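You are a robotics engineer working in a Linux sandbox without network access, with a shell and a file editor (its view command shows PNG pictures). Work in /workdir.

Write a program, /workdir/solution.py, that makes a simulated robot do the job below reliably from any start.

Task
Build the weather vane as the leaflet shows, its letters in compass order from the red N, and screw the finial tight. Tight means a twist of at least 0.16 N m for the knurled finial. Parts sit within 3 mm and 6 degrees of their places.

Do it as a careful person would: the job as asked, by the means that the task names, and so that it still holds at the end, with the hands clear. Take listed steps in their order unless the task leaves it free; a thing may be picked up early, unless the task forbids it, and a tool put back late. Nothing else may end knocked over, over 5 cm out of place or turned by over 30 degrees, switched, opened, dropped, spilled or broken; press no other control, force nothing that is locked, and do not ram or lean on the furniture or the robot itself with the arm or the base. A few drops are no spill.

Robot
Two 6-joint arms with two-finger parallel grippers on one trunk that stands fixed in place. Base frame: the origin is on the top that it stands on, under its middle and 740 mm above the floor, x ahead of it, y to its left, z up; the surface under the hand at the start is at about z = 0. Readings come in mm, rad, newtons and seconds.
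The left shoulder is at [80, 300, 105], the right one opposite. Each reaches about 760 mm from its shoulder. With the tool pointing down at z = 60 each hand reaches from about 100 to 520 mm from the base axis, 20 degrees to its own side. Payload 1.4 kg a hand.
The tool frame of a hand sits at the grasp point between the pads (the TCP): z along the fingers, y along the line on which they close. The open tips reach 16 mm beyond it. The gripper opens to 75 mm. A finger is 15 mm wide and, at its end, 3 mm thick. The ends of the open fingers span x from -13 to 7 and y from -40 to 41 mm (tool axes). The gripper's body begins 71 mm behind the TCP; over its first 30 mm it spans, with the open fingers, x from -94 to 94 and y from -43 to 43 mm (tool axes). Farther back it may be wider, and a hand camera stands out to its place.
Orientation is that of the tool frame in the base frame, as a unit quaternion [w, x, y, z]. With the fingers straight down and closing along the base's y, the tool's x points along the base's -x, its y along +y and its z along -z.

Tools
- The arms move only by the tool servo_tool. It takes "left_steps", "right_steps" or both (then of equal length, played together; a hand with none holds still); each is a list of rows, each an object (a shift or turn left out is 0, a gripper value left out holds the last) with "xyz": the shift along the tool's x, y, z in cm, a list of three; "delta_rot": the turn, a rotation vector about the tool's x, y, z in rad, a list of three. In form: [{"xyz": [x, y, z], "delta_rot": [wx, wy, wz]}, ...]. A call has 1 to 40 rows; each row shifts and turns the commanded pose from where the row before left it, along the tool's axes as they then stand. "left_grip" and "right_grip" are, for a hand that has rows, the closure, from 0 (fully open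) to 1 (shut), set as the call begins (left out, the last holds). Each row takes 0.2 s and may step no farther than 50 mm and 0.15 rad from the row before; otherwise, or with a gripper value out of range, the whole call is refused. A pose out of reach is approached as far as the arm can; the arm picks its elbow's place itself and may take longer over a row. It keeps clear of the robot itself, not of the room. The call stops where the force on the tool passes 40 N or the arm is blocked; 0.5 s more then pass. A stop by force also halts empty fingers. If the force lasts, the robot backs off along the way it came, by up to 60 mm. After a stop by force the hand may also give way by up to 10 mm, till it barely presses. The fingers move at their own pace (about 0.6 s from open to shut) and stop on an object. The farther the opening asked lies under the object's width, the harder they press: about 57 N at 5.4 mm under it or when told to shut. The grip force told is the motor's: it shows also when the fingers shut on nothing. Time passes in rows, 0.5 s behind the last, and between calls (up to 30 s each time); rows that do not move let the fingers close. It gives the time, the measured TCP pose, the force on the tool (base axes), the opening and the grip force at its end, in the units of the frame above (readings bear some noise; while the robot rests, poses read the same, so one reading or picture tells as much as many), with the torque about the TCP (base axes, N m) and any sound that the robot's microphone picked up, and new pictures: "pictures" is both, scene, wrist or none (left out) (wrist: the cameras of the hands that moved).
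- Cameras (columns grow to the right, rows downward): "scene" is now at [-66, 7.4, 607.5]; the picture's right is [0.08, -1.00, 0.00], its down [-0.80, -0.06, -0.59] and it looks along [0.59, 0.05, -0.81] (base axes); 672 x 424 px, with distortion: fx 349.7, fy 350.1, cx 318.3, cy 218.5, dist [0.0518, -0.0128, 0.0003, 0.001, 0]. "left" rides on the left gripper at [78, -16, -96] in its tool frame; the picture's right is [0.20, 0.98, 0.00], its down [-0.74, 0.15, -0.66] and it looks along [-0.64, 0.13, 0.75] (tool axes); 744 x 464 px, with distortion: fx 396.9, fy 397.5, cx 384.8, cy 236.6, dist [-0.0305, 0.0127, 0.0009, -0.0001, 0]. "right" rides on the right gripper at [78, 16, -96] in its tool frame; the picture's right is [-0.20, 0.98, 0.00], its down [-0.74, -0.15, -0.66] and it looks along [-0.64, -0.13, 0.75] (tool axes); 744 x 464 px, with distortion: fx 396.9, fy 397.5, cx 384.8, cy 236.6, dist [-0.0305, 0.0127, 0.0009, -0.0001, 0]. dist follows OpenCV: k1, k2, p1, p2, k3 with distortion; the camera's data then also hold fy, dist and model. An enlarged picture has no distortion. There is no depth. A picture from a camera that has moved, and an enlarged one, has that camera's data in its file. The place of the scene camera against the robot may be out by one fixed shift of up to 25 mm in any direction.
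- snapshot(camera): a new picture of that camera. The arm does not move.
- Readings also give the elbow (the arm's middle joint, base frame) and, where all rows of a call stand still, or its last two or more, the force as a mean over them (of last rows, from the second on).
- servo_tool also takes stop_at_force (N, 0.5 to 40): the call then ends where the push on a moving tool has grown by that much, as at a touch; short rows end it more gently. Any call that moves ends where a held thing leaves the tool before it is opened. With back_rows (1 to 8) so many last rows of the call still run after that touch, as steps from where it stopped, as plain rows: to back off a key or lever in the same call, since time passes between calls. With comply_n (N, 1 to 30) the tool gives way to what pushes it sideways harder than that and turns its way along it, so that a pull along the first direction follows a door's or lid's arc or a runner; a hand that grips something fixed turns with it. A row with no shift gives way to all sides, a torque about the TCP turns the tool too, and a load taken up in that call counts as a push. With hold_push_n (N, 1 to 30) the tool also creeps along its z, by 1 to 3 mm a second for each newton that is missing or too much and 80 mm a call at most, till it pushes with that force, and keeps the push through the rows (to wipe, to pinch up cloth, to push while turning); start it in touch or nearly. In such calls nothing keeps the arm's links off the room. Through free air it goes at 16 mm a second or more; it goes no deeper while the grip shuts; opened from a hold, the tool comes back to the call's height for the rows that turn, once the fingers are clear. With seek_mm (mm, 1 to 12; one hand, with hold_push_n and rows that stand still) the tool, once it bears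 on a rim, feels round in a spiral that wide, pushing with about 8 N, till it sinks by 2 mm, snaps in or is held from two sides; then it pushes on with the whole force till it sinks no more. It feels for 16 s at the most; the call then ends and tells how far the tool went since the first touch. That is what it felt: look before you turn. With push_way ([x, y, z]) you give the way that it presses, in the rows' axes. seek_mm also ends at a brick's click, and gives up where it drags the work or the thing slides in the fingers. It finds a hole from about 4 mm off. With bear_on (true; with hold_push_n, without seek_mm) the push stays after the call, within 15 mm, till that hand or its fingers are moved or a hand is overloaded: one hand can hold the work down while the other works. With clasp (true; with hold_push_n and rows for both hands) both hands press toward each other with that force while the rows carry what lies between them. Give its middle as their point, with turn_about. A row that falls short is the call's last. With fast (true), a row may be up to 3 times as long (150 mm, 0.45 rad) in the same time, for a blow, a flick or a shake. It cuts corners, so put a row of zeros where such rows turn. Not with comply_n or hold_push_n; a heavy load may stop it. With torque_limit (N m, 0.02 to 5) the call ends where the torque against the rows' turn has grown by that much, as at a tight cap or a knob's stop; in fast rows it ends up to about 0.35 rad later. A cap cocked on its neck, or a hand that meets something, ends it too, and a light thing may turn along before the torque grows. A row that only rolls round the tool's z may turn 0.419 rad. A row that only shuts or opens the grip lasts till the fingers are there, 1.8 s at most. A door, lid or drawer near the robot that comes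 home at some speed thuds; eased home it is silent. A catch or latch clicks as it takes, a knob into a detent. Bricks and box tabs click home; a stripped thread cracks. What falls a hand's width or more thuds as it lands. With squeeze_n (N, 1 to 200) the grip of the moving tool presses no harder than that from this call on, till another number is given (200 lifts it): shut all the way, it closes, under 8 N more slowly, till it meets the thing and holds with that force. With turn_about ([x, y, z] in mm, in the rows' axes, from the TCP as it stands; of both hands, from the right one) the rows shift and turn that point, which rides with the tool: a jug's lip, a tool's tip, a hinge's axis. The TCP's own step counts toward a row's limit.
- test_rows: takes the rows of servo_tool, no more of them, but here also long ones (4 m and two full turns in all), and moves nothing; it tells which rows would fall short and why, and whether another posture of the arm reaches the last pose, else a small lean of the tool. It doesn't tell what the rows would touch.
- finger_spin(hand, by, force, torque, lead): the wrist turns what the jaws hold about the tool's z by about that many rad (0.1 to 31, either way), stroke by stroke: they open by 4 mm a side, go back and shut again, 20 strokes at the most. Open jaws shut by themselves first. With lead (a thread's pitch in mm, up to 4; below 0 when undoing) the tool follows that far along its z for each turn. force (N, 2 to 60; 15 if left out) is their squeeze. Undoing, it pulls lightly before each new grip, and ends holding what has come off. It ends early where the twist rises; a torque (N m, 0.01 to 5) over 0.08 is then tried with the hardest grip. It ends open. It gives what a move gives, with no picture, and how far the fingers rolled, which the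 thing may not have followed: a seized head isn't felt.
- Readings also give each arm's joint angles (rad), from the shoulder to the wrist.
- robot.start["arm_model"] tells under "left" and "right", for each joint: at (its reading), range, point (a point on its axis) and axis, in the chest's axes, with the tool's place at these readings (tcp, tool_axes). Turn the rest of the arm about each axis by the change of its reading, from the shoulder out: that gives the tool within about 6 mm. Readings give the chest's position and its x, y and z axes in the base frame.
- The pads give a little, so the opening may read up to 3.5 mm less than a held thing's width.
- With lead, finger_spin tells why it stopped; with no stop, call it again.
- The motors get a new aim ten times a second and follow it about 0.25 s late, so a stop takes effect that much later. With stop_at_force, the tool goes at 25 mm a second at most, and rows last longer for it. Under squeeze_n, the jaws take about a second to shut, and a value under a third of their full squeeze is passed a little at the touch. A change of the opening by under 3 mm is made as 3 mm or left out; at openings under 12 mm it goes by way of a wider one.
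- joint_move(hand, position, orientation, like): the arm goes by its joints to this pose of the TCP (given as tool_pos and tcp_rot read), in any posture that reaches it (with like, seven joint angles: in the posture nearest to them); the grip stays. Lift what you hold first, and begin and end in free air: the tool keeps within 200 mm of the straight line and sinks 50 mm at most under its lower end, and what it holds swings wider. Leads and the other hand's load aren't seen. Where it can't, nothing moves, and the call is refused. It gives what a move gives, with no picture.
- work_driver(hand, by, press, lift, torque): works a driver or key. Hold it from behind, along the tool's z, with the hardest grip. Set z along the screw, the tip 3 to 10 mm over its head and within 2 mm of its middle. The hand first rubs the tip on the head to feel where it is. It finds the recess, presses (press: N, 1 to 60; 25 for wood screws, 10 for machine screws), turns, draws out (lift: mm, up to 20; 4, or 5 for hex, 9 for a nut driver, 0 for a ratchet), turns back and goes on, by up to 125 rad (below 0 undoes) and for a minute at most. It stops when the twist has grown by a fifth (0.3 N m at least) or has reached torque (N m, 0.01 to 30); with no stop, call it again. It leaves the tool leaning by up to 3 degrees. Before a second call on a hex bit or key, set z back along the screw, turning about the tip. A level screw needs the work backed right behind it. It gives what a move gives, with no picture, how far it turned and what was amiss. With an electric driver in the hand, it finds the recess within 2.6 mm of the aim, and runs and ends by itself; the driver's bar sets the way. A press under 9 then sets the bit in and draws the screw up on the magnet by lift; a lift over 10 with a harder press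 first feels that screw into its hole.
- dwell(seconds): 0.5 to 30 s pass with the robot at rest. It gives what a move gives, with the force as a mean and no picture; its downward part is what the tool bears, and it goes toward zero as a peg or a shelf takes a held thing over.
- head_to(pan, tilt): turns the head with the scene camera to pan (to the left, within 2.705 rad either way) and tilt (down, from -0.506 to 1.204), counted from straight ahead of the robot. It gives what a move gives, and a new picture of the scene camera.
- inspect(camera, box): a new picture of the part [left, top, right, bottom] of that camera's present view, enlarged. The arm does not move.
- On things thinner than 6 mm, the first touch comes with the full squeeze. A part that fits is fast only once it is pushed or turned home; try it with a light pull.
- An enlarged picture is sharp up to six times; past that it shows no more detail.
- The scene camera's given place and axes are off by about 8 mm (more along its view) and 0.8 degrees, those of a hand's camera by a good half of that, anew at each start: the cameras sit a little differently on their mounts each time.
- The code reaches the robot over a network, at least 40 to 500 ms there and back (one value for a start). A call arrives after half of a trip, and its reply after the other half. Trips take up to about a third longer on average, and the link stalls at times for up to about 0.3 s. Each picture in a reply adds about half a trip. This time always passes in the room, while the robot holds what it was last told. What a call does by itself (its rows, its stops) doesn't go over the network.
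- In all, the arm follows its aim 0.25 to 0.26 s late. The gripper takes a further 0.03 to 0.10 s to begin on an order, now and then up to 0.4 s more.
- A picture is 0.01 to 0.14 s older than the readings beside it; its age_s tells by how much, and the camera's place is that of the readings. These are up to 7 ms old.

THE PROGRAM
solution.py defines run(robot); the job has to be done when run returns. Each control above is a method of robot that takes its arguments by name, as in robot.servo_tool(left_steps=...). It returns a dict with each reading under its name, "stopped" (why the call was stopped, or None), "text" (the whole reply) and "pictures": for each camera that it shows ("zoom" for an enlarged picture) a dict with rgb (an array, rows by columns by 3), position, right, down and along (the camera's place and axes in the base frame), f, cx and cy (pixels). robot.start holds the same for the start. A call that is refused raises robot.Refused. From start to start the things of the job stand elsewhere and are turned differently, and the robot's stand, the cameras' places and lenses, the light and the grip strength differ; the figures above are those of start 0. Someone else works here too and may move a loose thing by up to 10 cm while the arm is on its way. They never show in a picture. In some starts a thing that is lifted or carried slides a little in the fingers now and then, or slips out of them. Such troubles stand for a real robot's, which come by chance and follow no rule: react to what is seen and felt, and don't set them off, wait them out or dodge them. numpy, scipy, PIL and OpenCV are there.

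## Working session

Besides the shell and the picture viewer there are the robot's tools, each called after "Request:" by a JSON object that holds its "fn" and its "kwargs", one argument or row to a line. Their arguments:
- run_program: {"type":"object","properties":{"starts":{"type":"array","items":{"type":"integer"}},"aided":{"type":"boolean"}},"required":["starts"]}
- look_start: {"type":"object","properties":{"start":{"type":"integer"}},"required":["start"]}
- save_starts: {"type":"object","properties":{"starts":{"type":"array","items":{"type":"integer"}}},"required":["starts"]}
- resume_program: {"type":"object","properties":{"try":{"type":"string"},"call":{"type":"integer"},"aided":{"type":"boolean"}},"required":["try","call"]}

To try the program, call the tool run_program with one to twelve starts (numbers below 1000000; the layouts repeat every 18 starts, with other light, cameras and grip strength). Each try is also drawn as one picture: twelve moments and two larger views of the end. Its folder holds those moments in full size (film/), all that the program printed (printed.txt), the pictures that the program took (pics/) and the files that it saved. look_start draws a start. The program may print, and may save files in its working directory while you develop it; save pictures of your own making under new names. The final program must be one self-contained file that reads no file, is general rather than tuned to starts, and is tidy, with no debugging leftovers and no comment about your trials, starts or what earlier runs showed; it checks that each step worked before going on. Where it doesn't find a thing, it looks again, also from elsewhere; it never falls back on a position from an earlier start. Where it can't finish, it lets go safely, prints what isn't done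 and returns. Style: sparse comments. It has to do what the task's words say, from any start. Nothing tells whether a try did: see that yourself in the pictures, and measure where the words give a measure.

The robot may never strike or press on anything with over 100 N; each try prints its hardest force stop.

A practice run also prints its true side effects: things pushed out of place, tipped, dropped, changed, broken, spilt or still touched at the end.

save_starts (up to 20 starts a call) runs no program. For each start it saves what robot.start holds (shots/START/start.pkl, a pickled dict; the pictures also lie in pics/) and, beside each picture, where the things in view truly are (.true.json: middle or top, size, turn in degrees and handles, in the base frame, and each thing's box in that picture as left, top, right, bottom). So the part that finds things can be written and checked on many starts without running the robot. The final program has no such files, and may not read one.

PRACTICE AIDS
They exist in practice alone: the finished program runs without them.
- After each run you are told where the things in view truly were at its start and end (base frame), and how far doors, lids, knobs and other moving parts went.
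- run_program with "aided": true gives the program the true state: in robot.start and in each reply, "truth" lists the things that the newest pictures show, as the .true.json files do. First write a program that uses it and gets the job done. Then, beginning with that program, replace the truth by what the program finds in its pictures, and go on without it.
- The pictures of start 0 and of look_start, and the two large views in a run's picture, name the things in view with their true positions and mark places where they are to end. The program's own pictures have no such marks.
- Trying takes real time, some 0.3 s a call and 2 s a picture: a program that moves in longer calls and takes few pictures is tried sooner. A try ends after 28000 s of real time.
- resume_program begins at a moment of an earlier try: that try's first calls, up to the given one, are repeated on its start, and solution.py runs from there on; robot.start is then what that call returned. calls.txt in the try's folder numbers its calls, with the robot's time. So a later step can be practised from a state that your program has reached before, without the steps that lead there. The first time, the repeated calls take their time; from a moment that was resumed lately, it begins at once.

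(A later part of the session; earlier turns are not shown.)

```bash
cd /workdir; cat src/k_*
```

```text
# ---------------------------------------------------------------- taking and fitting one part

IN_HAND, STANDING, LYING = (1.5, 0.6, 1.5, 2, 3, 2), (2, 2, 0.6, 0.5, 0.5, 4), (2.5, 2.5, 1.5, 4, 4, 4)
LIGHT_GRIP, FIRM_GRIP, TWISTS, PITCH = 15.0, 36.0, (0.25, 0.29, 0.32, 0.32), 1.25
SQUEEZE, SAG = 30.0, pose((0.2, 0, 0.4), ry(2.3 * DEG))


class Worker(Observer):
    def approach(self, plan):
        """Brings the open fingers round a part."""
        arm, part, opening = plan.arm, plan.part, plan.width + 2 * PLAY

        def tool(back):
            return backed(part.world() @ plan.symmetry @ plan.grasp, back)

        self.travel(arm, ik(arm.hand, tool(BACK)), opening)
        whole, seen = self.locate(arm)
        context = [(whole, t) for t in seen if t is not part and t.parent is None]
        for attempt in range(5):
            bodies, loose = self.bench.mounted(part) if part.parent else ([part], {part: STANDING if part.T[2, 2] > 0.9999 else LYING})
            if not attempt:
                loose[arm.frame] = NEW_POSE
            views = self.views_of([arm], np.vstack([part.balls()[:, :3], apply(arm.frame.T, [(0, 0, 10)])]), 11 if attempt else 17)
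            fit = self.measure([arm], views, bodies, loose, 3.0 if attempt else 9.0, () if attempt else context)
            if fit.support(part) < 0.42:
                fit.undo()
                part.checked = False
                raise Trouble(f'the {part.kind.name} is not where it was')
            arm.learn()
            miss = (inv(tool(14)) @ arm.frame.T)[:3, 3]
            if attempt and norm(miss[:2]) < 0.9 + 0.4 * attempt:
                break
            Q = ik(arm.hand, np.array([tool(14), tool(0)]))
            if self.bench.obstacles(arm, [part]).of_arm(arm.hand, Q, opening).min() < -2 or joint_margin(Q - arm.error(Q)).min() < 0.02:
                raise Trouble(f'the {part.kind.name} lies otherwise than was thought')
            arm.come(tool(14), tool(0)[:3, 2] * 16)
        note('pick miss', miss)  #dbg
        arm.follow(arm.line(tool(0)), 40)

    def pick(self, plan):
        arm, part = plan.arm, plan.part
        self.approach(plan)
        off = (inv(part.world() @ plan.symmetry @ plan.grasp) @ arm.frame.T)[:3, 3]
        arm.grip(0, SQUEEZE)
        note('width', arm.opening, off)  #dbg
        part.checked = False
        if not -3.7 < arm.opening - plan.width < 3:
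            arm.grip(plan.width + 2 * PLAY)
            raise Trouble(f'the fingers missed the {part.kind.name}')
        arm.take(part, inv(plan.grasp @ pose(off * (1, 0, 1))), plan.width)
        arm.follow(arm.line(shifted(arm.frame.T, LIFT * EZ)), 45)
        self.find_in_hand([arm])

    def swung(self, part, swings, measure, enough):
        """Fits a held part from several swings in the fingers, till each view agrees well enough; gives the best fit."""
        start, found = part.T, []
        for swing in swings:
            part.T = turning(rot(swing * DEG), vec(-2, 0, 10)) @ start
            fit = measure()
            found.append((fit.support() + fit.support(part), fit, {frame: frame.T for frame in fit.before}))
            least = min([o.support() for o in fit.outlines if o.body is part and o.weight.sum() > 0.2 * fit.seen(part)], default=0)
            fit.before[part] = start
            fit.undo()
            if least > enough:
                break
        _, fit, poses = max(found, key=lambda f: f[0])
        for frame, T in poses.items():
            frame.T = T
        return fit

    def find_in_hand(self, arms):
        """Measures how a part sits in the fingers, also if it has slid or swung in them."""
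        arm, part = arms[0], arms[0].held
        views = self.views_of(arms, part.balls()[:, :3], 22)
        swings = [EY * a for a in (0, 12, -12, 25, -25, 40, -40, 60, -60)]
        swings += [part.T[:3, 0] * a for a in (15, -15, 35, -35, 60, -60) if arm.width < 7]
        fit = self.swung(part, swings, lambda: self.measure(arms, views, [part], {part: (3, 1, 3, 4, 6, 4)}, 10.0), 0.58)
        if fit.support(part) < 0.42:
            fit.undo()
            raise Trouble(f'the {part.kind.name} is not seen in the fingers')
        for arm in arms:
            arm.learn()

    def post_watcher(self, plan):
        """Puts the idle arm where it is out of the way and its camera sees the place where a part engages."""
        worker, arm, site = plan.arm, self.arms[OTHER[plan.arm.hand]], plan.site
        if arm.held:
            return []
        pick, hover = plan.part.world() @ plan.symmetry @ plan.grasp, site.goal(site.entry) @ plan.grasp
        mouth = apply(site.goal(site.entry), (0, 0, -PEG * (site.way == 'peg')))
        poses = [pick, shifted(pick, 90 * EZ), shifted(hover, 40 * EZ), site.goal(plan.height) @ plan.grasp]
        poses += [turning(rz(-a), mouth) @ hover for a in np.linspace(0, plan.turn or FIRST_STROKE, 5) if site.way == 'screw']
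        work = ik(worker.hand, np.array(poses))
        work = np.vstack([work, np.linspace(work[1], work[2], 6)])
        Q, eyes, cost = self.posts(arm, mouth, (230, 280, 340, 400, 470), (8, 20, 32, 45))
        centres, radii = arm_balls(arm.hand, Q)
        room = ball_gaps(centres, radii, worker.balls(work)).min(1)
        lines = np.vstack([beads(P, self.rig.scene.world()[:3, 3], 22) for P in (mouth, pick[:3, 3])])
        cost += np.where(room > 30, 30 * np.exp(-abs(room) / 25), np.inf) + 3 * (ball_gaps(centres, radii, lines).min(1) < 0)
        cost += 2 * (unit(mouth - eyes) @ unit(mouth - (hover @ worker.mount.T)[:3, 3])) ** 2
        cost[0] -= 1.0
        blockers = [(BODIES[worker.hand], hover)] + [(f, hover @ pose(s * plan.width / 2 * EY)) for s, f in FINGERS.items()]
        blockers += [(t.solid, t.world()) for t in self.bench.things if t.parent and t is not plan.part and site.way == 'peg' and t is not site.host]
        live = np.argsort(cost)[:min(60, np.isfinite(cost).sum())]
        cost[live] += 8 * self.hidden_share(eyes[live], mouth + np.vstack([ring(6, z, 4) for z in (-6, 1, 8, 16)]), blockers)
        if not len(live):
            self.park(arm)
            return []
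        best = live[cost[live].argmin()]
        note('post', arm.hand, best, cost[best], room[best])  #dbg
        if best:
            self.travel(arm, Q[best])
            self.locate(arm)
        return [arm]

    def gauge(self, plan, arms, search=3.0, new=False):
        """Measures a held part against its site: how far its leading end is from the seat, and how it is turned."""
        part, site = plan.part, plan.site
        tip = vec(0, 0, -PEG * (site.way == 'peg'))
        views = self.views_of(arms, apply(part.world(), tip) + np.vstack([ring(20, z, 4) for z in (-30, 45)]), 8 + search)
        if new and site.way == 'peg':
            self.bench.find_turn(site.host, views, 0.5)
        bodies, loose = self.bench.mounted(site.host)
        bodies += [t for t in self.bench.on(self.bench.foot)[-2:] if t.kind in ROUND]
        loose.update({part: IN_HAND, arms[0].frame: NEW_POSE if new else NEAR_POSE})
        swings = 5 * np.vstack([0 * EX, EY, -EY, EX, -EX, EZ, -EZ])[:7 if new else 1]
        fit = self.swung(part, swings, lambda: self.measure(arms, views, [part] + bodies, loose, search), 0.68)
        if fit.support(part) < 0.42 or fit.support(site.host) < 0.35:
            fit.undo()
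            self.find_in_hand(arms)
            fit = self.measure(arms, views, [part] + bodies, loose, 12.0)
            if fit.support(site.host) < 0.3:
                fit.undo()
                raise Trouble(f'the {site.host.kind.name} is not where it was')
        for arm in arms:
            arm.learn()
        off = inv(site.goal()) @ part.world()
        note('off', apply(off, tip) - tip - site.entry * EZ, rotvec(off[:3, :3]) / DEG, np.sqrt(np.diag(fit.doubt(part, tip, site.host))))  #dbg
        return apply(off, tip) - tip, rotvec(off[:3, :3])

    def engage(self, plan, arms):
        """Lines a held part up over its site and lowers it till it is seen to have entered."""
        arm, part, site = plan.arm, plan.part, plan.site

        def tool(height):
            T = site.goal(height) @ inv(part.T)
            if reach_cost(arm, [T[None]], 0.01)[0] == np.inf:
                raise Trouble(f'the {part.kind.name} sits badly in the fingers')
            return T

        self.travel(arm, ik(arm.hand, tool(site.entry + HOVER)))
        self.locate(arm)
        for attempt in range(4):
            arm.come(tool(site.entry + 13), -12 * EZ)
            self.gauge(plan, arms, 9.0, True)
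            for k in range(7):
                arm.come(tool(site.entry + 4.5), -15 * EZ)
                at, turn = self.gauge(plan, arms)
                slack = 1 + 0.12 * k
                if norm(at[:2]) < 0.8 * slack and norm(turn[:2]) < 1.2 * DEG * slack and (site.way != 'peg' or abs(turn[2]) < 2.5 * DEG * slack):
                    break
            depth = 4.5 if site.way == 'screw' else 7.0
            arm.go_on(shifted(arm.frame.T, (site.entry - depth - at[2]) * EZ))
            at, turn = self.gauge(plan, arms, 6.0)
            if at[2] < site.entry - (0.6 if site.way == 'screw' else 3.0) and norm(at[:2]) < 2.0:
                return at[2]
        raise Trouble(f'the {part.kind.name} does not go in')

    def let_go(self, arm, host, T):
        part, width = arm.held, arm.width
        part.T, part.parent, arm.held = T, host, None
        arm.grip(width + 2 * PLAY)
        self.back_off(arm)

    def back_off(self, arm):
        """Draws a hand out along its fingers, or upward where that is freer."""
        T, obstacles = arm.frame.T, self.bench.obstacles(arm)
        lines = [arm.line(shifted(backed(T, back), up * EZ)) for back, up in ((BACK, 0), (BACK, 12), (BACK / 2, 0), (BACK / 2, 25), (0, 30))]
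        worth = [obstacles.of_arm(arm.hand, Q, arm.opening).clip(None, 6).mean() - 0.5 * k - 50 * (joint_margin(Q - arm.error(Q)).min() < 0)
                 for k, Q in enumerate(lines)]
        arm.follow(lines[int(np.argmax(worth))], 70)

    def place(self, plan, arms):
        arm, part, site = plan.arm, plan.part, plan.site
        height = self.engage(plan, arms)
        seat = site.seat
        if site.way == 'screw':
            self.twist(arm, FIRST_STROKE, 1.5)
            seat = pose(height * EZ) @ seat
        else:
            while height > plan.height + 1:
                goal = max(plan.height - 1.2, height - 50)
                if site.way == 'slide':
                    site.seat = pose(site.seat[:3, 3], rz(heading(part.world()[:3, 0]) - heading(site.host.world()[:3, 0])))
                arm.follow(arm.line(site.goal(goal) @ inv(part.T)), 40)
                height = min(self.gauge(plan, arms, 5.0)[0][2], goal + 1.2)
            seat = site.seat @ SAG if site.way == 'peg' else site.seat
        self.let_go(arm, site.host, seat)
        part.checked = False
        self.check_seat(part, arms)

    def check_seat(self, part, arms):
        """Measures a part that was let go of on the vane; one that isn't there is forgotten."""
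        views, seat = self.views_of(arms, part.balls()[:, :3], 20), part.T
        if part.kind in (HUB3, HUB4, FISH):
            self.bench.find_turn(part, views, PI if part.kind is FISH else part.kind.period / 2)
        elif part.parent.kind in WAYS:
            self.bench.find_turn(part.parent, views, 0.7)
        bodies, loose = self.bench.mounted(part)
        loose[part] = (0.4, 0.4, 6, 2, 2, 4)
        fit = self.measure(arms, views, bodies, loose, 7.0)
        part.proud = part.T[2, 3] - seat[2, 3]
        note('seated', part.kind.name, fit.support(part), (inv(seat) @ part.T)[:3, 3], rotvec((inv(seat) @ part.T)[:3, :3]) / DEG)  #dbg
        if fit.support(part) < 0.4:
            raise Trouble(f'the {part.kind.name} is not seen on the vane')
        part.checked = True

    def lay(self, plan):
        """Puts a held part down on the table, as it is thought to sit in the fingers if it can't be seen there."""
        arm, part, site = plan.arm, plan.part, plan.site
        self.travel(arm, ik(arm.hand, site.goal(site.entry + HOVER) @ inv(part.T)))
        self.locate(arm)
        planned = part.T
        try:
            self.find_in_hand([arm])
        except Trouble:
            if arm.opening < arm.width - 4.2:
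                raise
        T = site.goal(0.3) @ inv(part.T)
        if apart(planned, part.T)[1] > 0.15 and self.bench.obstacles(arm).of_arm(arm.hand, ik(arm.hand, T[None]), arm.opening)[0] < 0 or reach_cost(arm, [T[None]], 0.01)[0] == np.inf:
            T = site.goal(0.3) @ inv(planned)
            T = shifted(T, (0.3 - apply(T @ part.T, part.solid.points)[:, 2].min()).clip(0) * EZ)
        arm.come(T, -25 * EZ)
        self.let_go(arm, None, site.seat)
        views = self.views_of([arm], part.balls()[:, :3], 20)
        part.disturbed = True
        part.checked = self.measure([arm], views, [part], {part: STANDING if part.T[2, 2] > 0.9999 else LYING}, 9.0).support(part) > 0.55
        arm.learn()

    def twist(self, arm, turn, sink=0.0, speed=90.0):
        """Swings a hand clockwise about the mast."""
        axis, T = self.bench.foot.T[:3, 3], arm.frame.T
        steps = np.linspace(0, 1, int(abs(turn) / 0.05) + 2)[1:]
        arm.follow(ik(arm.hand, np.array([shifted(turning(rz(-turn * t), axis) @ T, -sink * t * EZ) for t in steps])), speed)

    def sweep(self, hub, plan):
        """Turns a hub on the mast by leading it between open fingers."""
        arm, idle = plan.arm, self.arms[OTHER[plan.arm.hand]]
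        if self.bench.obstacles(idle, extra=self.bench.swept([CUP, *LETTERS])).of_arm(idle.hand, idle.q[None], idle.opening)[0] < 15:
            self.park(idle)
        self.approach(plan)
        slack = math.copysign(PLAY / norm((arm.frame.T - hub.world())[:2, 3]), plan.turn)
        start, hub.T = hub.T, hub.T @ pose(R=rz(plan.turn))
        self.twist(arm, -plan.turn - slack / 2, speed=55.0)
        self.back_off(arm)
        views = self.views_of([arm], np.vstack([t.balls()[:, :3] for t in [hub] + self.bench.on(hub)]), 25)
        self.bench.find_turn(hub, views, 0.8)
        bodies, loose = self.bench.mounted(hub)
        self.measure([arm], views, bodies + self.bench.on(hub), {**loose, arm.frame: NEW_POSE}, 7.0)
        note('swept', plan.turn / DEG, rotvec((inv(start) @ hub.T)[:3, :3]) / DEG)  #dbg

    def gauge_finial(self, finial, arms):
        """Measures how far the finial stands above its seat."""
        bench = self.bench
        sleeve, fish = bench.on(bench.foot)[-3:-1]
        boss = Thing(BOSS, fish.T)
        boss.parent = bench.foot
        views = self.views_of(arms, apply(finial.world(), np.vstack([ring(18, z, 4) for z in (-55, 42)])), 8)
        fit = self.measure(arms, views, [finial, boss, sleeve, bench.foot], {bench.foot: SHIFTING, finial: (0.2, 0.2, 2, 0.5, 0.5, 0.1)}, 5.0)
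        if fit.support(finial) < 0.42 or finial.T[2, 3] < SEATS[-1] - 1.5:
            fit.undo()
            finial.checked = False
            raise Trouble('the finial is not seen on the mast')
        for arm in arms:
            arm.learn()
        finial.T = pose(finial.T[2, 3] * EZ, rz(heading(finial.T[:3, 0])))
        note('finial', finial.T[2, 3] - SEATS[-1], bench.foot.T[:3, 3], np.sqrt(np.diag(fit.doubt(finial, 0 * EZ, sleeve))))  #dbg
        return finial.T[2, 3] - SEATS[-1]

    def screw(self, finial):
        """Turns the finial down stroke by stroke, till firm strokes at its seat stop on the twist or take it no farther."""
        plan = plan_strokes(self.bench, finial)
        if plan.cost == np.inf:
            raise Trouble('no hand can turn the finial')
        note('STROKES', plan.arm.hand, plan.cost, plan.turn / DEG, plan.start / DEG)  #dbg
        arm, turn, sink = plan.arm, plan.turn, PITCH * plan.turn / (2 * PI)
        finial.T = pose(finial.T[2, 3] * EZ, rz(plan.start))
        plan.site, arm.width = Site(self.bench.foot, pose(SEATS[-1] * EZ, rz(plan.start)), 6.0, 'screw'), plan.width

        def arc(end, down=0.0):
            start = -heading((inv(finial.world()) @ arm.frame.T @ inv(plan.grasp))[:3, 0] @ rz(-turn / 2)) + turn / 2
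            t = np.linspace(0, 1, int(abs(end - start) / 0.05) + 2)
            return ik(arm.hand, finial.world() @ pose(-down * t[:, None] * EZ, rz(-start - (end - start) * t)) @ plan.grasp)

        arms = [arm] + self.post_watcher(plan)
        self.approach(plan)
        for k in (1, 2, 3):
            arm.follow(arc(turn * k / 3), 90, learn=0.5)
            height = self.gauge_finial(finial, arms)
        low, idle, checks, before = height, 0, 0, np.inf
        while idle < 12 and checks < len(TWISTS):
            arm.follow(arc(0), 210)
            height = self.gauge_finial(finial, arms)
            low, idle = (height, 0) if height < low - 0.4 else (low, idle)
            if height < 0.6 or idle > 3 and height < 2:
                swing = min(turn, 0.6) if checks else turn
                stopped = self.stroke(arm, arc, swing, 0.5, FIRM_GRIP, TWISTS[checks])
                checks, before, idle = checks + (stopped or height > before - sink / 4), height, idle + 1
                continue
            for _ in range(int(np.clip(height / sink, 1, 4))):
                idle += 1
                if self.stroke(arm, arc, turn, sink + (1.5 if idle > 5 and height > 6 else 0.5), LIGHT_GRIP, TWISTS[1]):
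                    break
                finial.T = shifted(finial.T, -sink * EZ)
        self.back_off(arm)
        if checks < len(TWISTS):
            raise Trouble(f'the finial stays {height:.1f} mm above its seat')

    def stroke(self, arm, arc, turn, down, squeeze, twist):
        """Grips the finial, swings it round and lets go; tells whether the twist stopped the swing."""
        if apart(arm.frame.T, fk(arm.hand, arc(0)[-1]))[1] > 0.2:
            arm.follow(arc(0), 210)
        arm.grip(0, squeeze)
        note('gripped', arm.opening, self.rig.reply[arm.hand + '_wrist_torque'], self.rig.reply[arm.hand + '_ft_force'])  #dbg
        if abs(arm.opening - arm.width + 1) > 3:
            arm.grip(arm.width + 2 * PLAY)
            raise Trouble('the fingers missed the finial')
        try:
            arm.follow(arc(turn, down), 160 if squeeze == LIGHT_GRIP else 100, torque_limit=twist)
        except Stopped as stop:
            return 'torque' in str(stop)
        note('stroke', squeeze, self.rig.reply[arm.hand + '_wrist_torque'], self.rig.reply[arm.hand + '_ft_force'], (arm.order - arm.read) * 1000, self.rig.reply.get('sound'))  #dbg
        arm.grip(arm.width + 2 * PLAY)
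        return False
```

```bash
cd /workdir; cat src/l_* dev/hooks.py dev/res.sh dev/lg.sh dev/sh.py dev/sub.py; cat dev/p2.py
```

```text
# ---------------------------------------------------------------- the job

EASY, FAIR, PATIENCE = 7.0, 15.0, 5


class Builder(Worker):
    def __init__(self, rig, bench):
        super().__init__(rig, bench)
        self.tight, self.round = False, 0

    def due(self):
        """The host of the next parts by the leaflet, and their kinds."""
        bench = self.bench
        stack = bench.on(bench.foot)
        for hub in stack:
            riders = [t.kind for t in bench.on(hub)]
            if len(riders) < WAYS.get(hub.kind, 0):
                return hub, [CUP] if hub.kind is HUB3 else [kind for kind in LETTERS if kind not in riders]
        return bench.foot, list(STACK[len(stack):len(stack) + 1])

    def sites(self, kind, host, any_turn=False):
        if host is self.bench.foot:
            seat = SEATS[len(self.bench.on(host))]
            return [Site(host, S @ pose(seat * EZ), MAST_TOP - seat, 'screw' if kind is FINIAL else 'slide') for S in turns(24)]
        angles = np.arange(24) * PI / 12 if any_turn else np.arange(WAYS[host.kind]) * host.kind.period
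        for rider in [] if any_turn else self.bench.on(host):
            at = heading(rider.T[:3, 3])
            if kind is CUP:
                angles = angles[abs(wrap(angles - at)) > 0.5]
            else:
                angles = angles[abs(wrap(angles - at + (LETTERS.index(kind) - LETTERS.index(rider.kind)) * PI / 2)) < 0.5]
        return [Site(host, pose(R=rz(a)) @ pose((SOCKET_R, 0, HUB_HEIGHT)), PEG, 'peg') for a in angles]

    def onward_cost(self, part, host):
        """What it would cost to fit a part from where it lies, with its hub turned to suit."""
        free = [] if host is self.bench.foot else self.bench.on(host) + [host]
        return plan_transfer(self.bench, part, pick_options(self.bench, part), self.sites(part.kind, host, True), free).cost

    def choose(self, parts, host):
        """The best next move: straight to the vane, after a turn of the hub, by way of the table, or clearing a neighbour."""
        bench = self.bench
        options = {part: pick_options(bench, part) for part in parts}
        best = cheaper(plan_transfer(bench, part, options[part], self.sites(part.kind, host)) for part in parts)
        if best.cost > EASY and host is not bench.foot:
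            for part in parts:
                plan = plan_with_turn(bench, part, options[part], self.sites(part.kind, host))
                best = cheaper([best, plan] if abs(plan.turn) > 0.1 else [best])
        for part in parts:
            if best.cost > FAIR:
                plan = plan_put_down(bench, part, options[part], lambda: self.onward_cost(part, host) + 3, self.round)
                best = cheaper([best, plan])
        for part in parts:
            near = [t for t in bench.on(None) if t.kind.rests and t.kind.leans and t not in parts and norm(t.middle() - part.middle()) < t.solid.radius + 110]
            for other in near if best.cost > FAIR else []:
                cost = plan_transfer(bench, part, pick_options(bench, part, [other]), self.sites(part.kind, host, True), [other]).cost
                if cost + 5 < best.cost:
                    best = cheaper([best, plan_put_down(bench, other, pick_options(bench, other), lambda: cost + 3, self.round)])
        return best

    def choose_sweep(self, hub, turn):
        """Leads a hub through as much of a turn as a hand does well at once."""
        plans = [plan_sweep(self.bench, hub, turn / parts) for parts in (1, 1.5, 2, 3, 4.5) if parts == 1 or abs(turn / parts) > 0.3]
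        return min(plans, key=lambda plan: plan.cost + 5 * abs(turn / (plan.turn or 1e-6)))

    def begin(self):
        """Calibrates the hands' cameras, parks the arms and surveys the table."""
        for hand, arm in self.arms.items():
            arm.follow([vec(arm.q[0], -0.35, 1.7, 1.25, 0, 0)], 200)
            arm.sync()
            arm.follow([vec(-0.3 * SIDE[hand], -0.2, 1.9, 1.3, 0, 0)], 200, learn=0.7)
            self.calibrate_camera(arm)
            arm.follow([vec(SIDE[hand], -0.3, 1.5, 1.3, 0, 0), PARK[hand]], 220, learn=0.7)
        self.rig.turn_head(0.0, 0.9)
        self.bench.survey()

    def deliver(self, arm, host, kinds, wish=None):
        """Takes a held part to the vane if it is due and can get there, and else to the table."""
        bench, part = self.bench, arm.held
        options = [(arm, inv(part.T)[None], vec(arm.width), vec(0), np.eye(4)[None])]
        if wish and wish.site.way == 'lay':
            plan = plan_transfer(bench, part, options, [wish.site])
        else:
            plan = plan_transfer(bench, part, options, self.sites(part.kind, host)) if part.kind in kinds else Plan()
        if plan.cost > (wish.cost if wish else 0) + FAIR:
            plan = cheaper([plan, plan_put_down(bench, part, options, lambda: 8 + min(40, self.onward_cost(part, host) * (part.kind in kinds)), self.round)])
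        if plan.cost == np.inf:
            raise Trouble(f'there is no place for the {part.kind.name}')
        note('DELIVER', plan.site.way, plan.cost, plan.height)  #dbg
        if plan.site.way == 'lay':
            self.lay(plan)
        else:
            self.place(plan, [arm] + self.post_watcher(plan))

    def advance(self):
        """Makes the next move; gives False when there is none left."""
        bench = self.bench
        host, kinds = self.due()
        for arm in self.arms.values():
            if arm.held:
                self.deliver(arm, host, kinds if arm.fumbles < 2 else [])
                return True
        if not kinds:
            return self.finish()
        self.look_around(kinds)
        parts = [t for t in bench.on(None) if t.kind in kinds]
        if not parts:
            raise Trouble(f'the {kinds[0].name} is not found')
        for part in parts:
            if not part.checked:
                self.examine(part)
                return True
        plan = self.choose(parts, host)
        if plan.cost == np.inf:
            parts[0].checked = False
            raise Trouble(f'no hand gets at the {parts[0].kind.name}')
        note('PLAN', plan.part.kind.name, plan.arm.hand, plan.site.way, plan.cost, plan.width, plan.height, plan.turn / DEG)  #dbg
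        if plan.turn:
            sweep = self.choose_sweep(host, plan.turn)
            if sweep.cost == np.inf:
                raise Trouble(f'no hand can turn the {host.kind.name}')
            self.sweep(host, sweep)
        elif not plan.part.checked:
            self.examine(plan.part)
        else:
            if plan.site.way != 'lay':
                self.post_watcher(plan)
            self.pick(plan)
            self.deliver(plan.arm, host, kinds, plan)
        return True

    def finish(self):
        """Screws the finial tight and looks the vane over; gives True if something is left to do."""
        bench = self.bench
        if not self.tight:
            self.screw(bench.on(bench.foot)[-1])
            self.tight = True
        for arm in self.arms.values():
            self.park(arm)
        for hub in bench.on(bench.foot):
            for rider in bench.on(hub):
                rider.checked = False
        bench.review()
        return bool(self.due()[1])

    def get_clear(self, arm):
        """Lets go of nothing but air, and draws a hand back from whatever it is near."""
        if arm.held and arm.opening < arm.width - 4.2:
            self.bench.things.remove(arm.held)
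            arm.held = None
        if not arm.held and arm.opening < arm.width + PLAY:
            arm.grip(arm.width + 2 * PLAY)
        if self.bench.obstacles(arm).of_arm(arm.hand, arm.q[None], arm.opening, arm.load())[0] < 12:
            if arm.held:
                over_mast = norm((arm.held.world() - self.bench.foot.T)[:2, 3]) < 8
                arm.follow(arm.line(shifted(arm.frame.T, max(25, (MAST_TOP + 15 - arm.held.world()[2, 3]) * over_mast) * EZ)), 50)
            else:
                self.back_off(arm)

    def recover(self):
        """Gets the hands clear and looks at everything anew."""
        for step in (self.get_clear, self.park):
            for arm in self.arms.values():
                step(arm)
        self.bench.review()

    def build(self):
        """Works till the vane is complete or nothing gets better; gives what is left undone."""
        troubles, most, failed = 0, 0, None
        for self.round in range(self.round, 150):
            try:
                if self.bench.sight is None:
                    self.begin()
                elif failed:
                    self.recover()
                failed = None
                checkpoint(self)  #dbg
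                if not self.advance():
                    return None
            except Exception as trouble:
                note('TROUBLE', trouble if isinstance(trouble, Trouble) else traceback.format_exc())  #dbg
                failed, troubles = str(trouble), troubles + 1
                arm, q = self.rig.aim
                arm.mishaps.append(fk(arm.hand, q))
                for arm in self.arms.values():
                    arm.fumbles += 1
            count = sum(self.bench.foot in t.chain() for t in self.bench.things)
            most, troubles = max(most, count), troubles * (count <= most)
            if troubles > PATIENCE:
                break
        return failed or 'the moves ran out'

    def give_up(self):
        """Lays down what is held and parks the arms."""
        for arm in self.arms.values():
            for step in (self.get_clear, lambda arm: arm.held and self.deliver(arm, self.bench.foot, []), self.park):
                try:
                    step(arm)
                except Exception as trouble:
                    print(f'The {arm.hand} hand is not clear: {trouble}')


def run(robot):
    robot = Counted(robot)  #dbg
    rig = Rig(robot)
    builder = Builder(rig, Bench(rig))
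    why = builder.build()
    if why:
        builder.give_up()
        bench = builder.bench
        fitted = [t.kind for t in bench.things if t is not bench.foot and bench.foot in t.chain()]
        undone = Counter([*STACK, *LETTERS, CUP, CUP, CUP]) - Counter(fitted)
        print(f'Stopped: {why}.')
        print('Not fitted:', ', '.join(kind.name for kind in undone.elements()) or 'nothing', '- the finial is', 'tight.' if builder.tight else 'not tight.')
    else:
        print('The weather vane is built and its finial is tight.')
    note('END', why, rig.reply['time_s'])  #dbg

import pickle, time, os, traceback
_T0=time.time(); _N=[0]; _LOG=[None]; _RIG=[None]; _CALLS=[0]
def _fmt(x):
    if isinstance(x,np.ndarray): return '['+' '.join(_fmt(v) for v in x)+']'
    if isinstance(x,(float,np.floating)): return f'{x:.2f}'.rstrip('0').rstrip('.') if abs(x)<10 else f'{x:.1f}'.rstrip('0').rstrip('.')
    if isinstance(x,(list,tuple)): return '('+' '.join(_fmt(v) for v in x)+')'
    return str(x)
def note(*a):
    if a[0]=='move' and not MOVES: return
    if _LOG[0] is None: _LOG[0]=open('log.txt','w')
    print(f'{time.time()-_T0:.0f}s c{_CALLS[0]} i{_N[0]}',*map(_fmt,a),file=_LOG[0],flush=True)
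SHOW=True; MOVES=False
def show(tag,views,bodies):
    if SHOW:
        ims=[]
        for view in views:
            im=(255*(view.rgb[:,:,::-1]/255.)**0.75).astype(np.uint8)
            for b in bodies:
                o=Outline(view,b,bodies,220); o.match(0.6)
                if not len(o.P): continue
                r=o.misses()[0]; good=(o.found>0)&(abs(r)<0.3+0.9*o.mm)
                for u,g in zip(o.u,good): cv2.circle(im,tuple(np.int32(u*8)),9,(0,200,0) if g else (255,0,255),-1,cv2.LINE_AA,3)
            ims.append(im if len(views)==1 else cv2.resize(im,(640,400),interpolation=cv2.INTER_AREA))
        cv2.imwrite(f'i{_N[0]:03d}_{tag}.jpg',np.hstack(ims),[1,80])
    _N[0]+=1
class Counted:
    def __init__(s,robot): s.r=robot; s.start=robot.start; s.Refused=robot.Refused
    def __getattr__(s,n):
        def f(**k):
            _CALLS[0]+=1
            return getattr(s.r,n)(**k)
        return f
ALLKINDS={k.name:k for k in [LONG_SLEEVE,BRASS_SLEEVE,HUB4,HUB3,CUP,FISH,FINIAL,FOOT,LETTER_RACK,CUP_RACK,LEAFLET,BOSS]+LETTERS}
def checkpoint(w,extra=None):
    rig,b=w.rig,w.bench; frames=b.things+[a.frame for a in rig.arms.values()]
    st=dict(calls=_CALLS[0],wall=b.wall,head=rig.head.T,scene=rig.scene.T,lenses={n:{k:v for k,v in l.items() if k in('rgb','f','cx','cy','dist')} for n,l in rig.lenses.items()},extra=extra,
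        things=[(t.kind.name,t.T,frames.index(t.parent) if t.parent else None,{k:getattr(t,k) for k in ('quality','checked','disturbed','proud')}) for t in b.things],round=w.round,tight=w.tight,
        arms={h:dict(mishaps=a.mishaps,fumbles=a.fumbles,errors=a.errors,lag=a.lag,way=a.way,order=a.order,mount=a.mount.T,held=b.things.index(a.held) if a.held else None,width=a.width) for h,a in rig.arms.items()})
    for l in st['lenses'].values(): l['rgb']=l['rgb'].shape
    pickle.dump(st,open(f'ck{_CALLS[0]}.pkl','wb')); note('CHECKPOINT',_CALLS[0])
def restore(robot,path):
    global _T0; _T0=time.time()
    st=pickle.load(open(path,'rb')); _CALLS[0]=st['calls']
    fake=dict(position=[0,0,0],right=EX,down=EY,along=EZ)
    robot.start=dict(robot.start); robot.start['pictures']={n:dict(fake,**dict(l,rgb=np.zeros(l['rgb'],np.uint8))) for n,l in st['lenses'].items()}
    rig=Rig(robot); b=Bench(rig); w=(Builder if 'Builder' in globals() else Worker)(rig,b); b.wall=st['wall']; rig.head.T=st['head']; rig.scene.T=st['scene']
    b.things=[Thing(ALLKINDS[n],T) for n,T,_,_ in st['things']]; frames=b.things+[a.frame for a in rig.arms.values()]; b.foot=b.things[0]
    for t,(_,_,p,q) in zip(b.things,st['things']): t.parent=None if p is None else frames[p]; t.__dict__.update(q)
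    for h,a in rig.arms.items():
        s=st['arms'][h]; a.errors,a.lag,a.way,a.order,a.mount.T=s['errors'],s['lag'],s['way'],s['order'],s['mount']
        a.held=None if s['held'] is None else b.things[s['held']]; a.width=s['width']; a.mishaps=s.get('mishaps',[]); a.fumbles=s.get('fumbles',0); a.update()
    w.round=st['round']; w.tight=st.get('tight',False); L=pickle.load(open(os.path.dirname(path)+'/survey.pkl','rb')); pickle.dump(L,open('survey.pkl','wb')); q=L[1]
    b.sight=Sight(View(cv2.imdecode(q[0],1),q[1],q[2],rig.scene),b.wall)
    return w,st['extra']
def keep_survey(whole,view):
    if not os.path.exists('survey.pkl'): pickle.dump([(cv2.imencode('.png',v.rgb)[1],v.f,v.centre,v.frame.parent.T) for v in (whole,view)],open('survey.pkl','wb'))
def _statics():
    L=[]
    for k in ALLKINDS.values(): L+=[k,k.solid]
    return L+[FINGERS[1],FINGERS[-1],BODIES['left'],BODIES['right'],TABLE]+LINKS
_SAVED={}
class _P(pickle.Pickler):
    def persistent_id(s,o):
        if id(o) in s.ids: return ('s',s.ids[id(o)])
        if isinstance(o,type) and globals().get(o.__name__) is o: return ('c',o.__name__)
        if isinstance(o,(Counted,Sight)): return ('n',)
        if isinstance(o,np.ndarray) and o.ndim==3 and o.size>50000:
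            if o.dtype!=np.uint8: return ('n',)
            key=(o.shape,int(o[::7,::7].sum()))
            if key not in _SAVED: _SAVED[key]=len(_SAVED); cv2.imwrite(f'm/p{_SAVED[key]}.png',o,[16,1])
            return ('i',_SAVED[key])
def dump(*a):
    if not SHOW: return
    os.makedirs('m',exist_ok=True)
    with open(f'm/{_N[0]}.pkl','wb') as f:
        p=_P(f); p.ids={id(o):k for k,o in enumerate(_statics())}; p.dump(a)
def undump(d,n):
    import glob
    d=glob.glob(f'/workdir/runs/{d}*')[0]; S=_statics()
    class U(pickle.Unpickler):
        def persistent_load(s,p):
            if p[0]=='s': return S[p[1]]
            if p[0]=='c': return globals()[p[1]]
            if p[0]=='i': return cv2.imread(f'{d}/m/p{p[1]}.png')
    a=U(open(f'{d}/m/{n}.pkl','rb')).load()
    for v in list(a[2])+[c[0] for c in a[6]]: v.__init__(v.rgb,v.f,v.centre,v.frame,v.blockers,v.inner)
    return a
#!/bin/bash
# res.sh RUN CALL [extra python]: builds a solution that resumes from a checkpoint
d=$(ls -d /workdir/runs/$1*)
cat > /tmp/resume.py <<EOT
import traceback
$3
def run(robot):
    w,_=restore(Counted(robot),'$d/ck$2.pkl'); rig=w.rig
    try: ${4:-w.build()}
    except Exception: note('CRASH',traceback.format_exc())
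    note('END',[t.kind.name[:4] for t in w.bench.things if isinstance(t.parent,Thing)],rig.reply['time_s'])
EOT
cd /workdir; ./build.sh /tmp/resume.py; python -c "import solution" && basename $d
#!/bin/bash
# lg.sh RUN [pattern to leave out]
grep -v -E " (${2:-measure|off|locate|review|CHECKPOINT|post|pick|gripped}) " /workdir/runs/$1*/log.txt | cut -c1-${W:-200}
import sys,cv2,glob,numpy as np
d=sys.argv[1]; ims=[]
for n in sys.argv[2:]:
    im=cv2.imread(glob.glob(f'/workdir/runs/{d}*/i{int(n):03d}_*.jpg')[0]); cv2.putText(im,n,(4,16),0,0.6,(0,0,255),2); ims.append(im)
W=max(i.shape[1] for i in ims)
out=np.vstack([np.pad(i,((0,0),(0,W-i.shape[1]),(0,0))) for i in ims])
if W>1600: out=cv2.resize(out,None,fx=1600/W,fy=1600/W,interpolation=cv2.INTER_AREA)
cv2.imwrite('/tmp/m.png',out)
def sub(path,a,b,n=1):
    path='/workdir/'+(path if '/' in path else 'src/'+[f for f in __import__('os').listdir('/workdir/src') if f[0]==path][0])
    s=open(path).read(); assert a in s,(path,a); open(path,'w').write(s.replace(a,b,n))
exec(open('/workdir/dev/p1.py').read().split("if __name__")[0])
def note(*a): pass
def lean(T): return round(math.degrees(math.acos(-T[2,2])))
if __name__=='__main__':
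  for k in map(int,sys.argv[1:]):
    b=load(k); w=Builder(FR,b); out=[]; T0=time.time()
    for step in range(40):
        host,kinds=w.due()
        if not kinds: break
        parts=[t for t in b.on(None) if t.kind in kinds]
        if not parts:
            t=Thing(kinds[0],w.sites(kinds[0],host)[0].seat); t.parent=host; b.things.append(t); out.append('-'); continue
        t0=time.time(); w.round+=1; p=w.choose(parts,host); dt=time.time()-t0
        if not np.isfinite(p.cost):
            out.append(f'NONE:{kinds[0].name[:5]}'); t=parts[0]; t.T=w.sites(t.kind,host)[0].seat; t.parent=host; continue
        if p.turn:
            s=w.choose_sweep(host,p.turn); out.append(f'T{s.turn/DEG:.0f}/{p.turn/DEG:.0f}({s.cost:.0f})'); host.T=host.T@pose(R=rz(s.turn or p.turn)); continue
        out.append(f"{'>' if p.site.way=='lay' else ''}{p.part.kind.name[:3]}{p.arm.hand[0].upper()}{p.cost:.0f}"+(f'h{p.height:.0f}' if p.height>5 else '')+(f'[{dt:.0f}s]' if dt>8 else ''))
        p.part.T,p.part.parent=p.site.seat,(None if p.site.way=='lay' else host)
    s=plan_strokes(b,b.on(b.foot)[-1])
    print(k,b.foot.T[:2,3].round(),f'{time.time()-T0:.0f}s',' '.join(out),'|',f'{s.arm.hand[0]} {s.cost:.1f} {s.turn/DEG:.0f}deg lean{lean(s.grasp)}' if np.isfinite(s.cost) else 'NOSTROKE',flush=True)
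```

```bash
cd /workdir; ls runs; du -sh runs; df -h /workdir | tail -1; free -m; for d in runs/*; do echo $d $(ls $d/ck*.pkl 2>/dev/null | wc -l) $(ls $d/m/*.pkl 2>/dev/null | wc -l); done | awk '$2>0'; cat dev/vis.py | head -40
```

```text
002_start0
003_start0
004_start0
005_start4
006_start4
007_start4
007_start6
008_start6
009_start6
010_start0
010_start1
010_start10
010_start11
010_start2
010_start3
010_start4
010_start5
010_start6
010_start7
010_start8
010_start9
011_start12
011_start13
011_start14
011_start15
011_start16
011_start17
012_start18
013_start19
013_start20
013_start21
013_start22
013_start23
013_start24
013_start25
013_start26
013_start27
014_start28
014_start29
014_start30
014_start31
014_start32
014_start33
014_start34
014_start35
015_start4
016_start4
017_start4
018_start4
019_start4
020_start4
021_start4
022_start4
023_start4
024_start4
025_start4
026_start0
026_start2
2.5G	runs
/dev/vda        252G  4.6G   77G   6% /
               total        used        free      shared  buff/cache   available
Mem:            3984         335        3482          13         400        3649
Swap:              0           0           0
runs/015_start4 3 0
runs/016_start4 29 0
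runs/017_start4 1 1
runs/018_start4 4 16
runs/020_start4 4 22
runs/021_start4 2 21
runs/023_start4 1 7
runs/024_start4 1 7
runs/025_start4 4 76
runs/026_start0 17 117
runs/026_start2 14 108
import os; os.environ["OMP_NUM_THREADS"]="1"; os.environ["OPENBLAS_NUM_THREADS"]="1"
import sys,pickle,glob,time,json,os
for f in sorted(glob.glob('/workdir/src/*.py')):
    if os.environ.get('UPTO','z')>=os.path.basename(f)[0]: exec(compile(open(f).read(),f,'exec'))
exec(open('/workdir/dev/xlib.py').read())
np.set_printoptions(linewidth=200,suppress=True,precision=2)
def draw(view,bodies,sc=1.0,gam=0.8,fit=None):
    im=cv2.resize((255*(view.rgb[:,:,::-1]/255.)**gam).astype(np.uint8),None,fx=sc,fy=sc,interpolation=cv2.INTER_CUBIC)
    for b in bodies:
        o=Outline(view,b,bodies,3000); o.match(0.6)
        if not len(o.P): continue
        r=o.misses()[0]; good=(o.found>0)&(abs(r)<0.3+0.9*o.mm)
        for u,g in zip(o.u,good):
            cv2.circle(im,tuple(np.int32(((u+0.5)*sc-0.5)*8)),6,(0,200,0) if g else (255,0,255),-1,cv2.LINE_AA,3)
    return im
def mont(ims,cols,path='/tmp/m.png',sc=1.0):
    ims=[cv2.resize(i,None,fx=sc,fy=sc,interpolation=cv2.INTER_AREA) if sc!=1 else i for i in ims]
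    h=max(i.shape[0] for i in ims);w=max(i.shape[1] for i in ims)
    W=np.zeros((h*((len(ims)+cols-1)//cols),w*cols,3),np.uint8)
    for j,i in enumerate(ims): W[(j//cols)*h:(j//cols)*h+i.shape[0],(j%cols)*w:(j%cols)*w+i.shape[1]]=i
    cv2.imwrite(path,W)
def ortho(C):
    C=C.copy(); U,_,V=np.linalg.svd(C[:3,:3]); C[:3,:3]=U@V; return C
def rectify(view,O,A,B,ra,rb,s=5,grid=10,gam=0.55):
    a=np.arange(ra[0],ra[1],1/s);b=np.arange(rb[1],rb[0],-1/s)
    P=O+a[None,:,None]*A+b[:,None,None]*B
    u=view.project(P).astype(np.float32)
    im=cv2.remap((255*(view.rgb[:,:,::-1]/255.)**gam).astype(np.uint8),u[...,0],u[...,1],cv2.INTER_CUBIC)
    ov=im.copy()
    for v in range(int(np.ceil(ra[0]/grid))*grid,int(ra[1]),grid):
        x=int((v-ra[0])*s);cv2.line(ov,(x,0),(x,9999),(0,0,255) if v==0 else (255,200,0),1);cv2.putText(im,str(v),(x+1,10),0,0.35,(0,0,255));cv2.putText(ov,str(v),(x+1,10),0,0.35,(0,0,255))
    for v in range(int(np.ceil(rb[0]/grid))*grid,int(rb[1]),grid):
        y=int((rb[1]-v)*s);cv2.line(ov,(0,y),(9999,y),(0,0,255) if v==0 else (255,200,0),1);cv2.putText(im,str(v),(1,y-1),0,0.35,(0,0,255));cv2.putText(ov,str(v),(1,y-1),0,0.35,(0,0,255))
    return cv2.addWeighted(im,0.6,ov,0.4,0)
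def zview(z,frame=None): return View(z['rgb'],z['f'],(z['cx'],z['cy']),frame or Frame(ortho(cam_of(z))))
def stitch0(tiles,frame,f=1000.0):
    lo=np.min([(-c)/ff for rgb,ff,c in tiles],0)*f; hi=np.max([(vec(*rgb.shape[1::-1])-1-c)/ff for rgb,ff,c in tiles],0)*f
    size=np.floor(hi-lo).astype(int); out=np.zeros((size[1],size[0],3),np.uint8)
    for rgb,ff,c in tiles:
        k=f/ff; M=np.array([[k,0,-c[0]*k-lo[0]],[0,k,-c[1]*k-lo[1]]])
```

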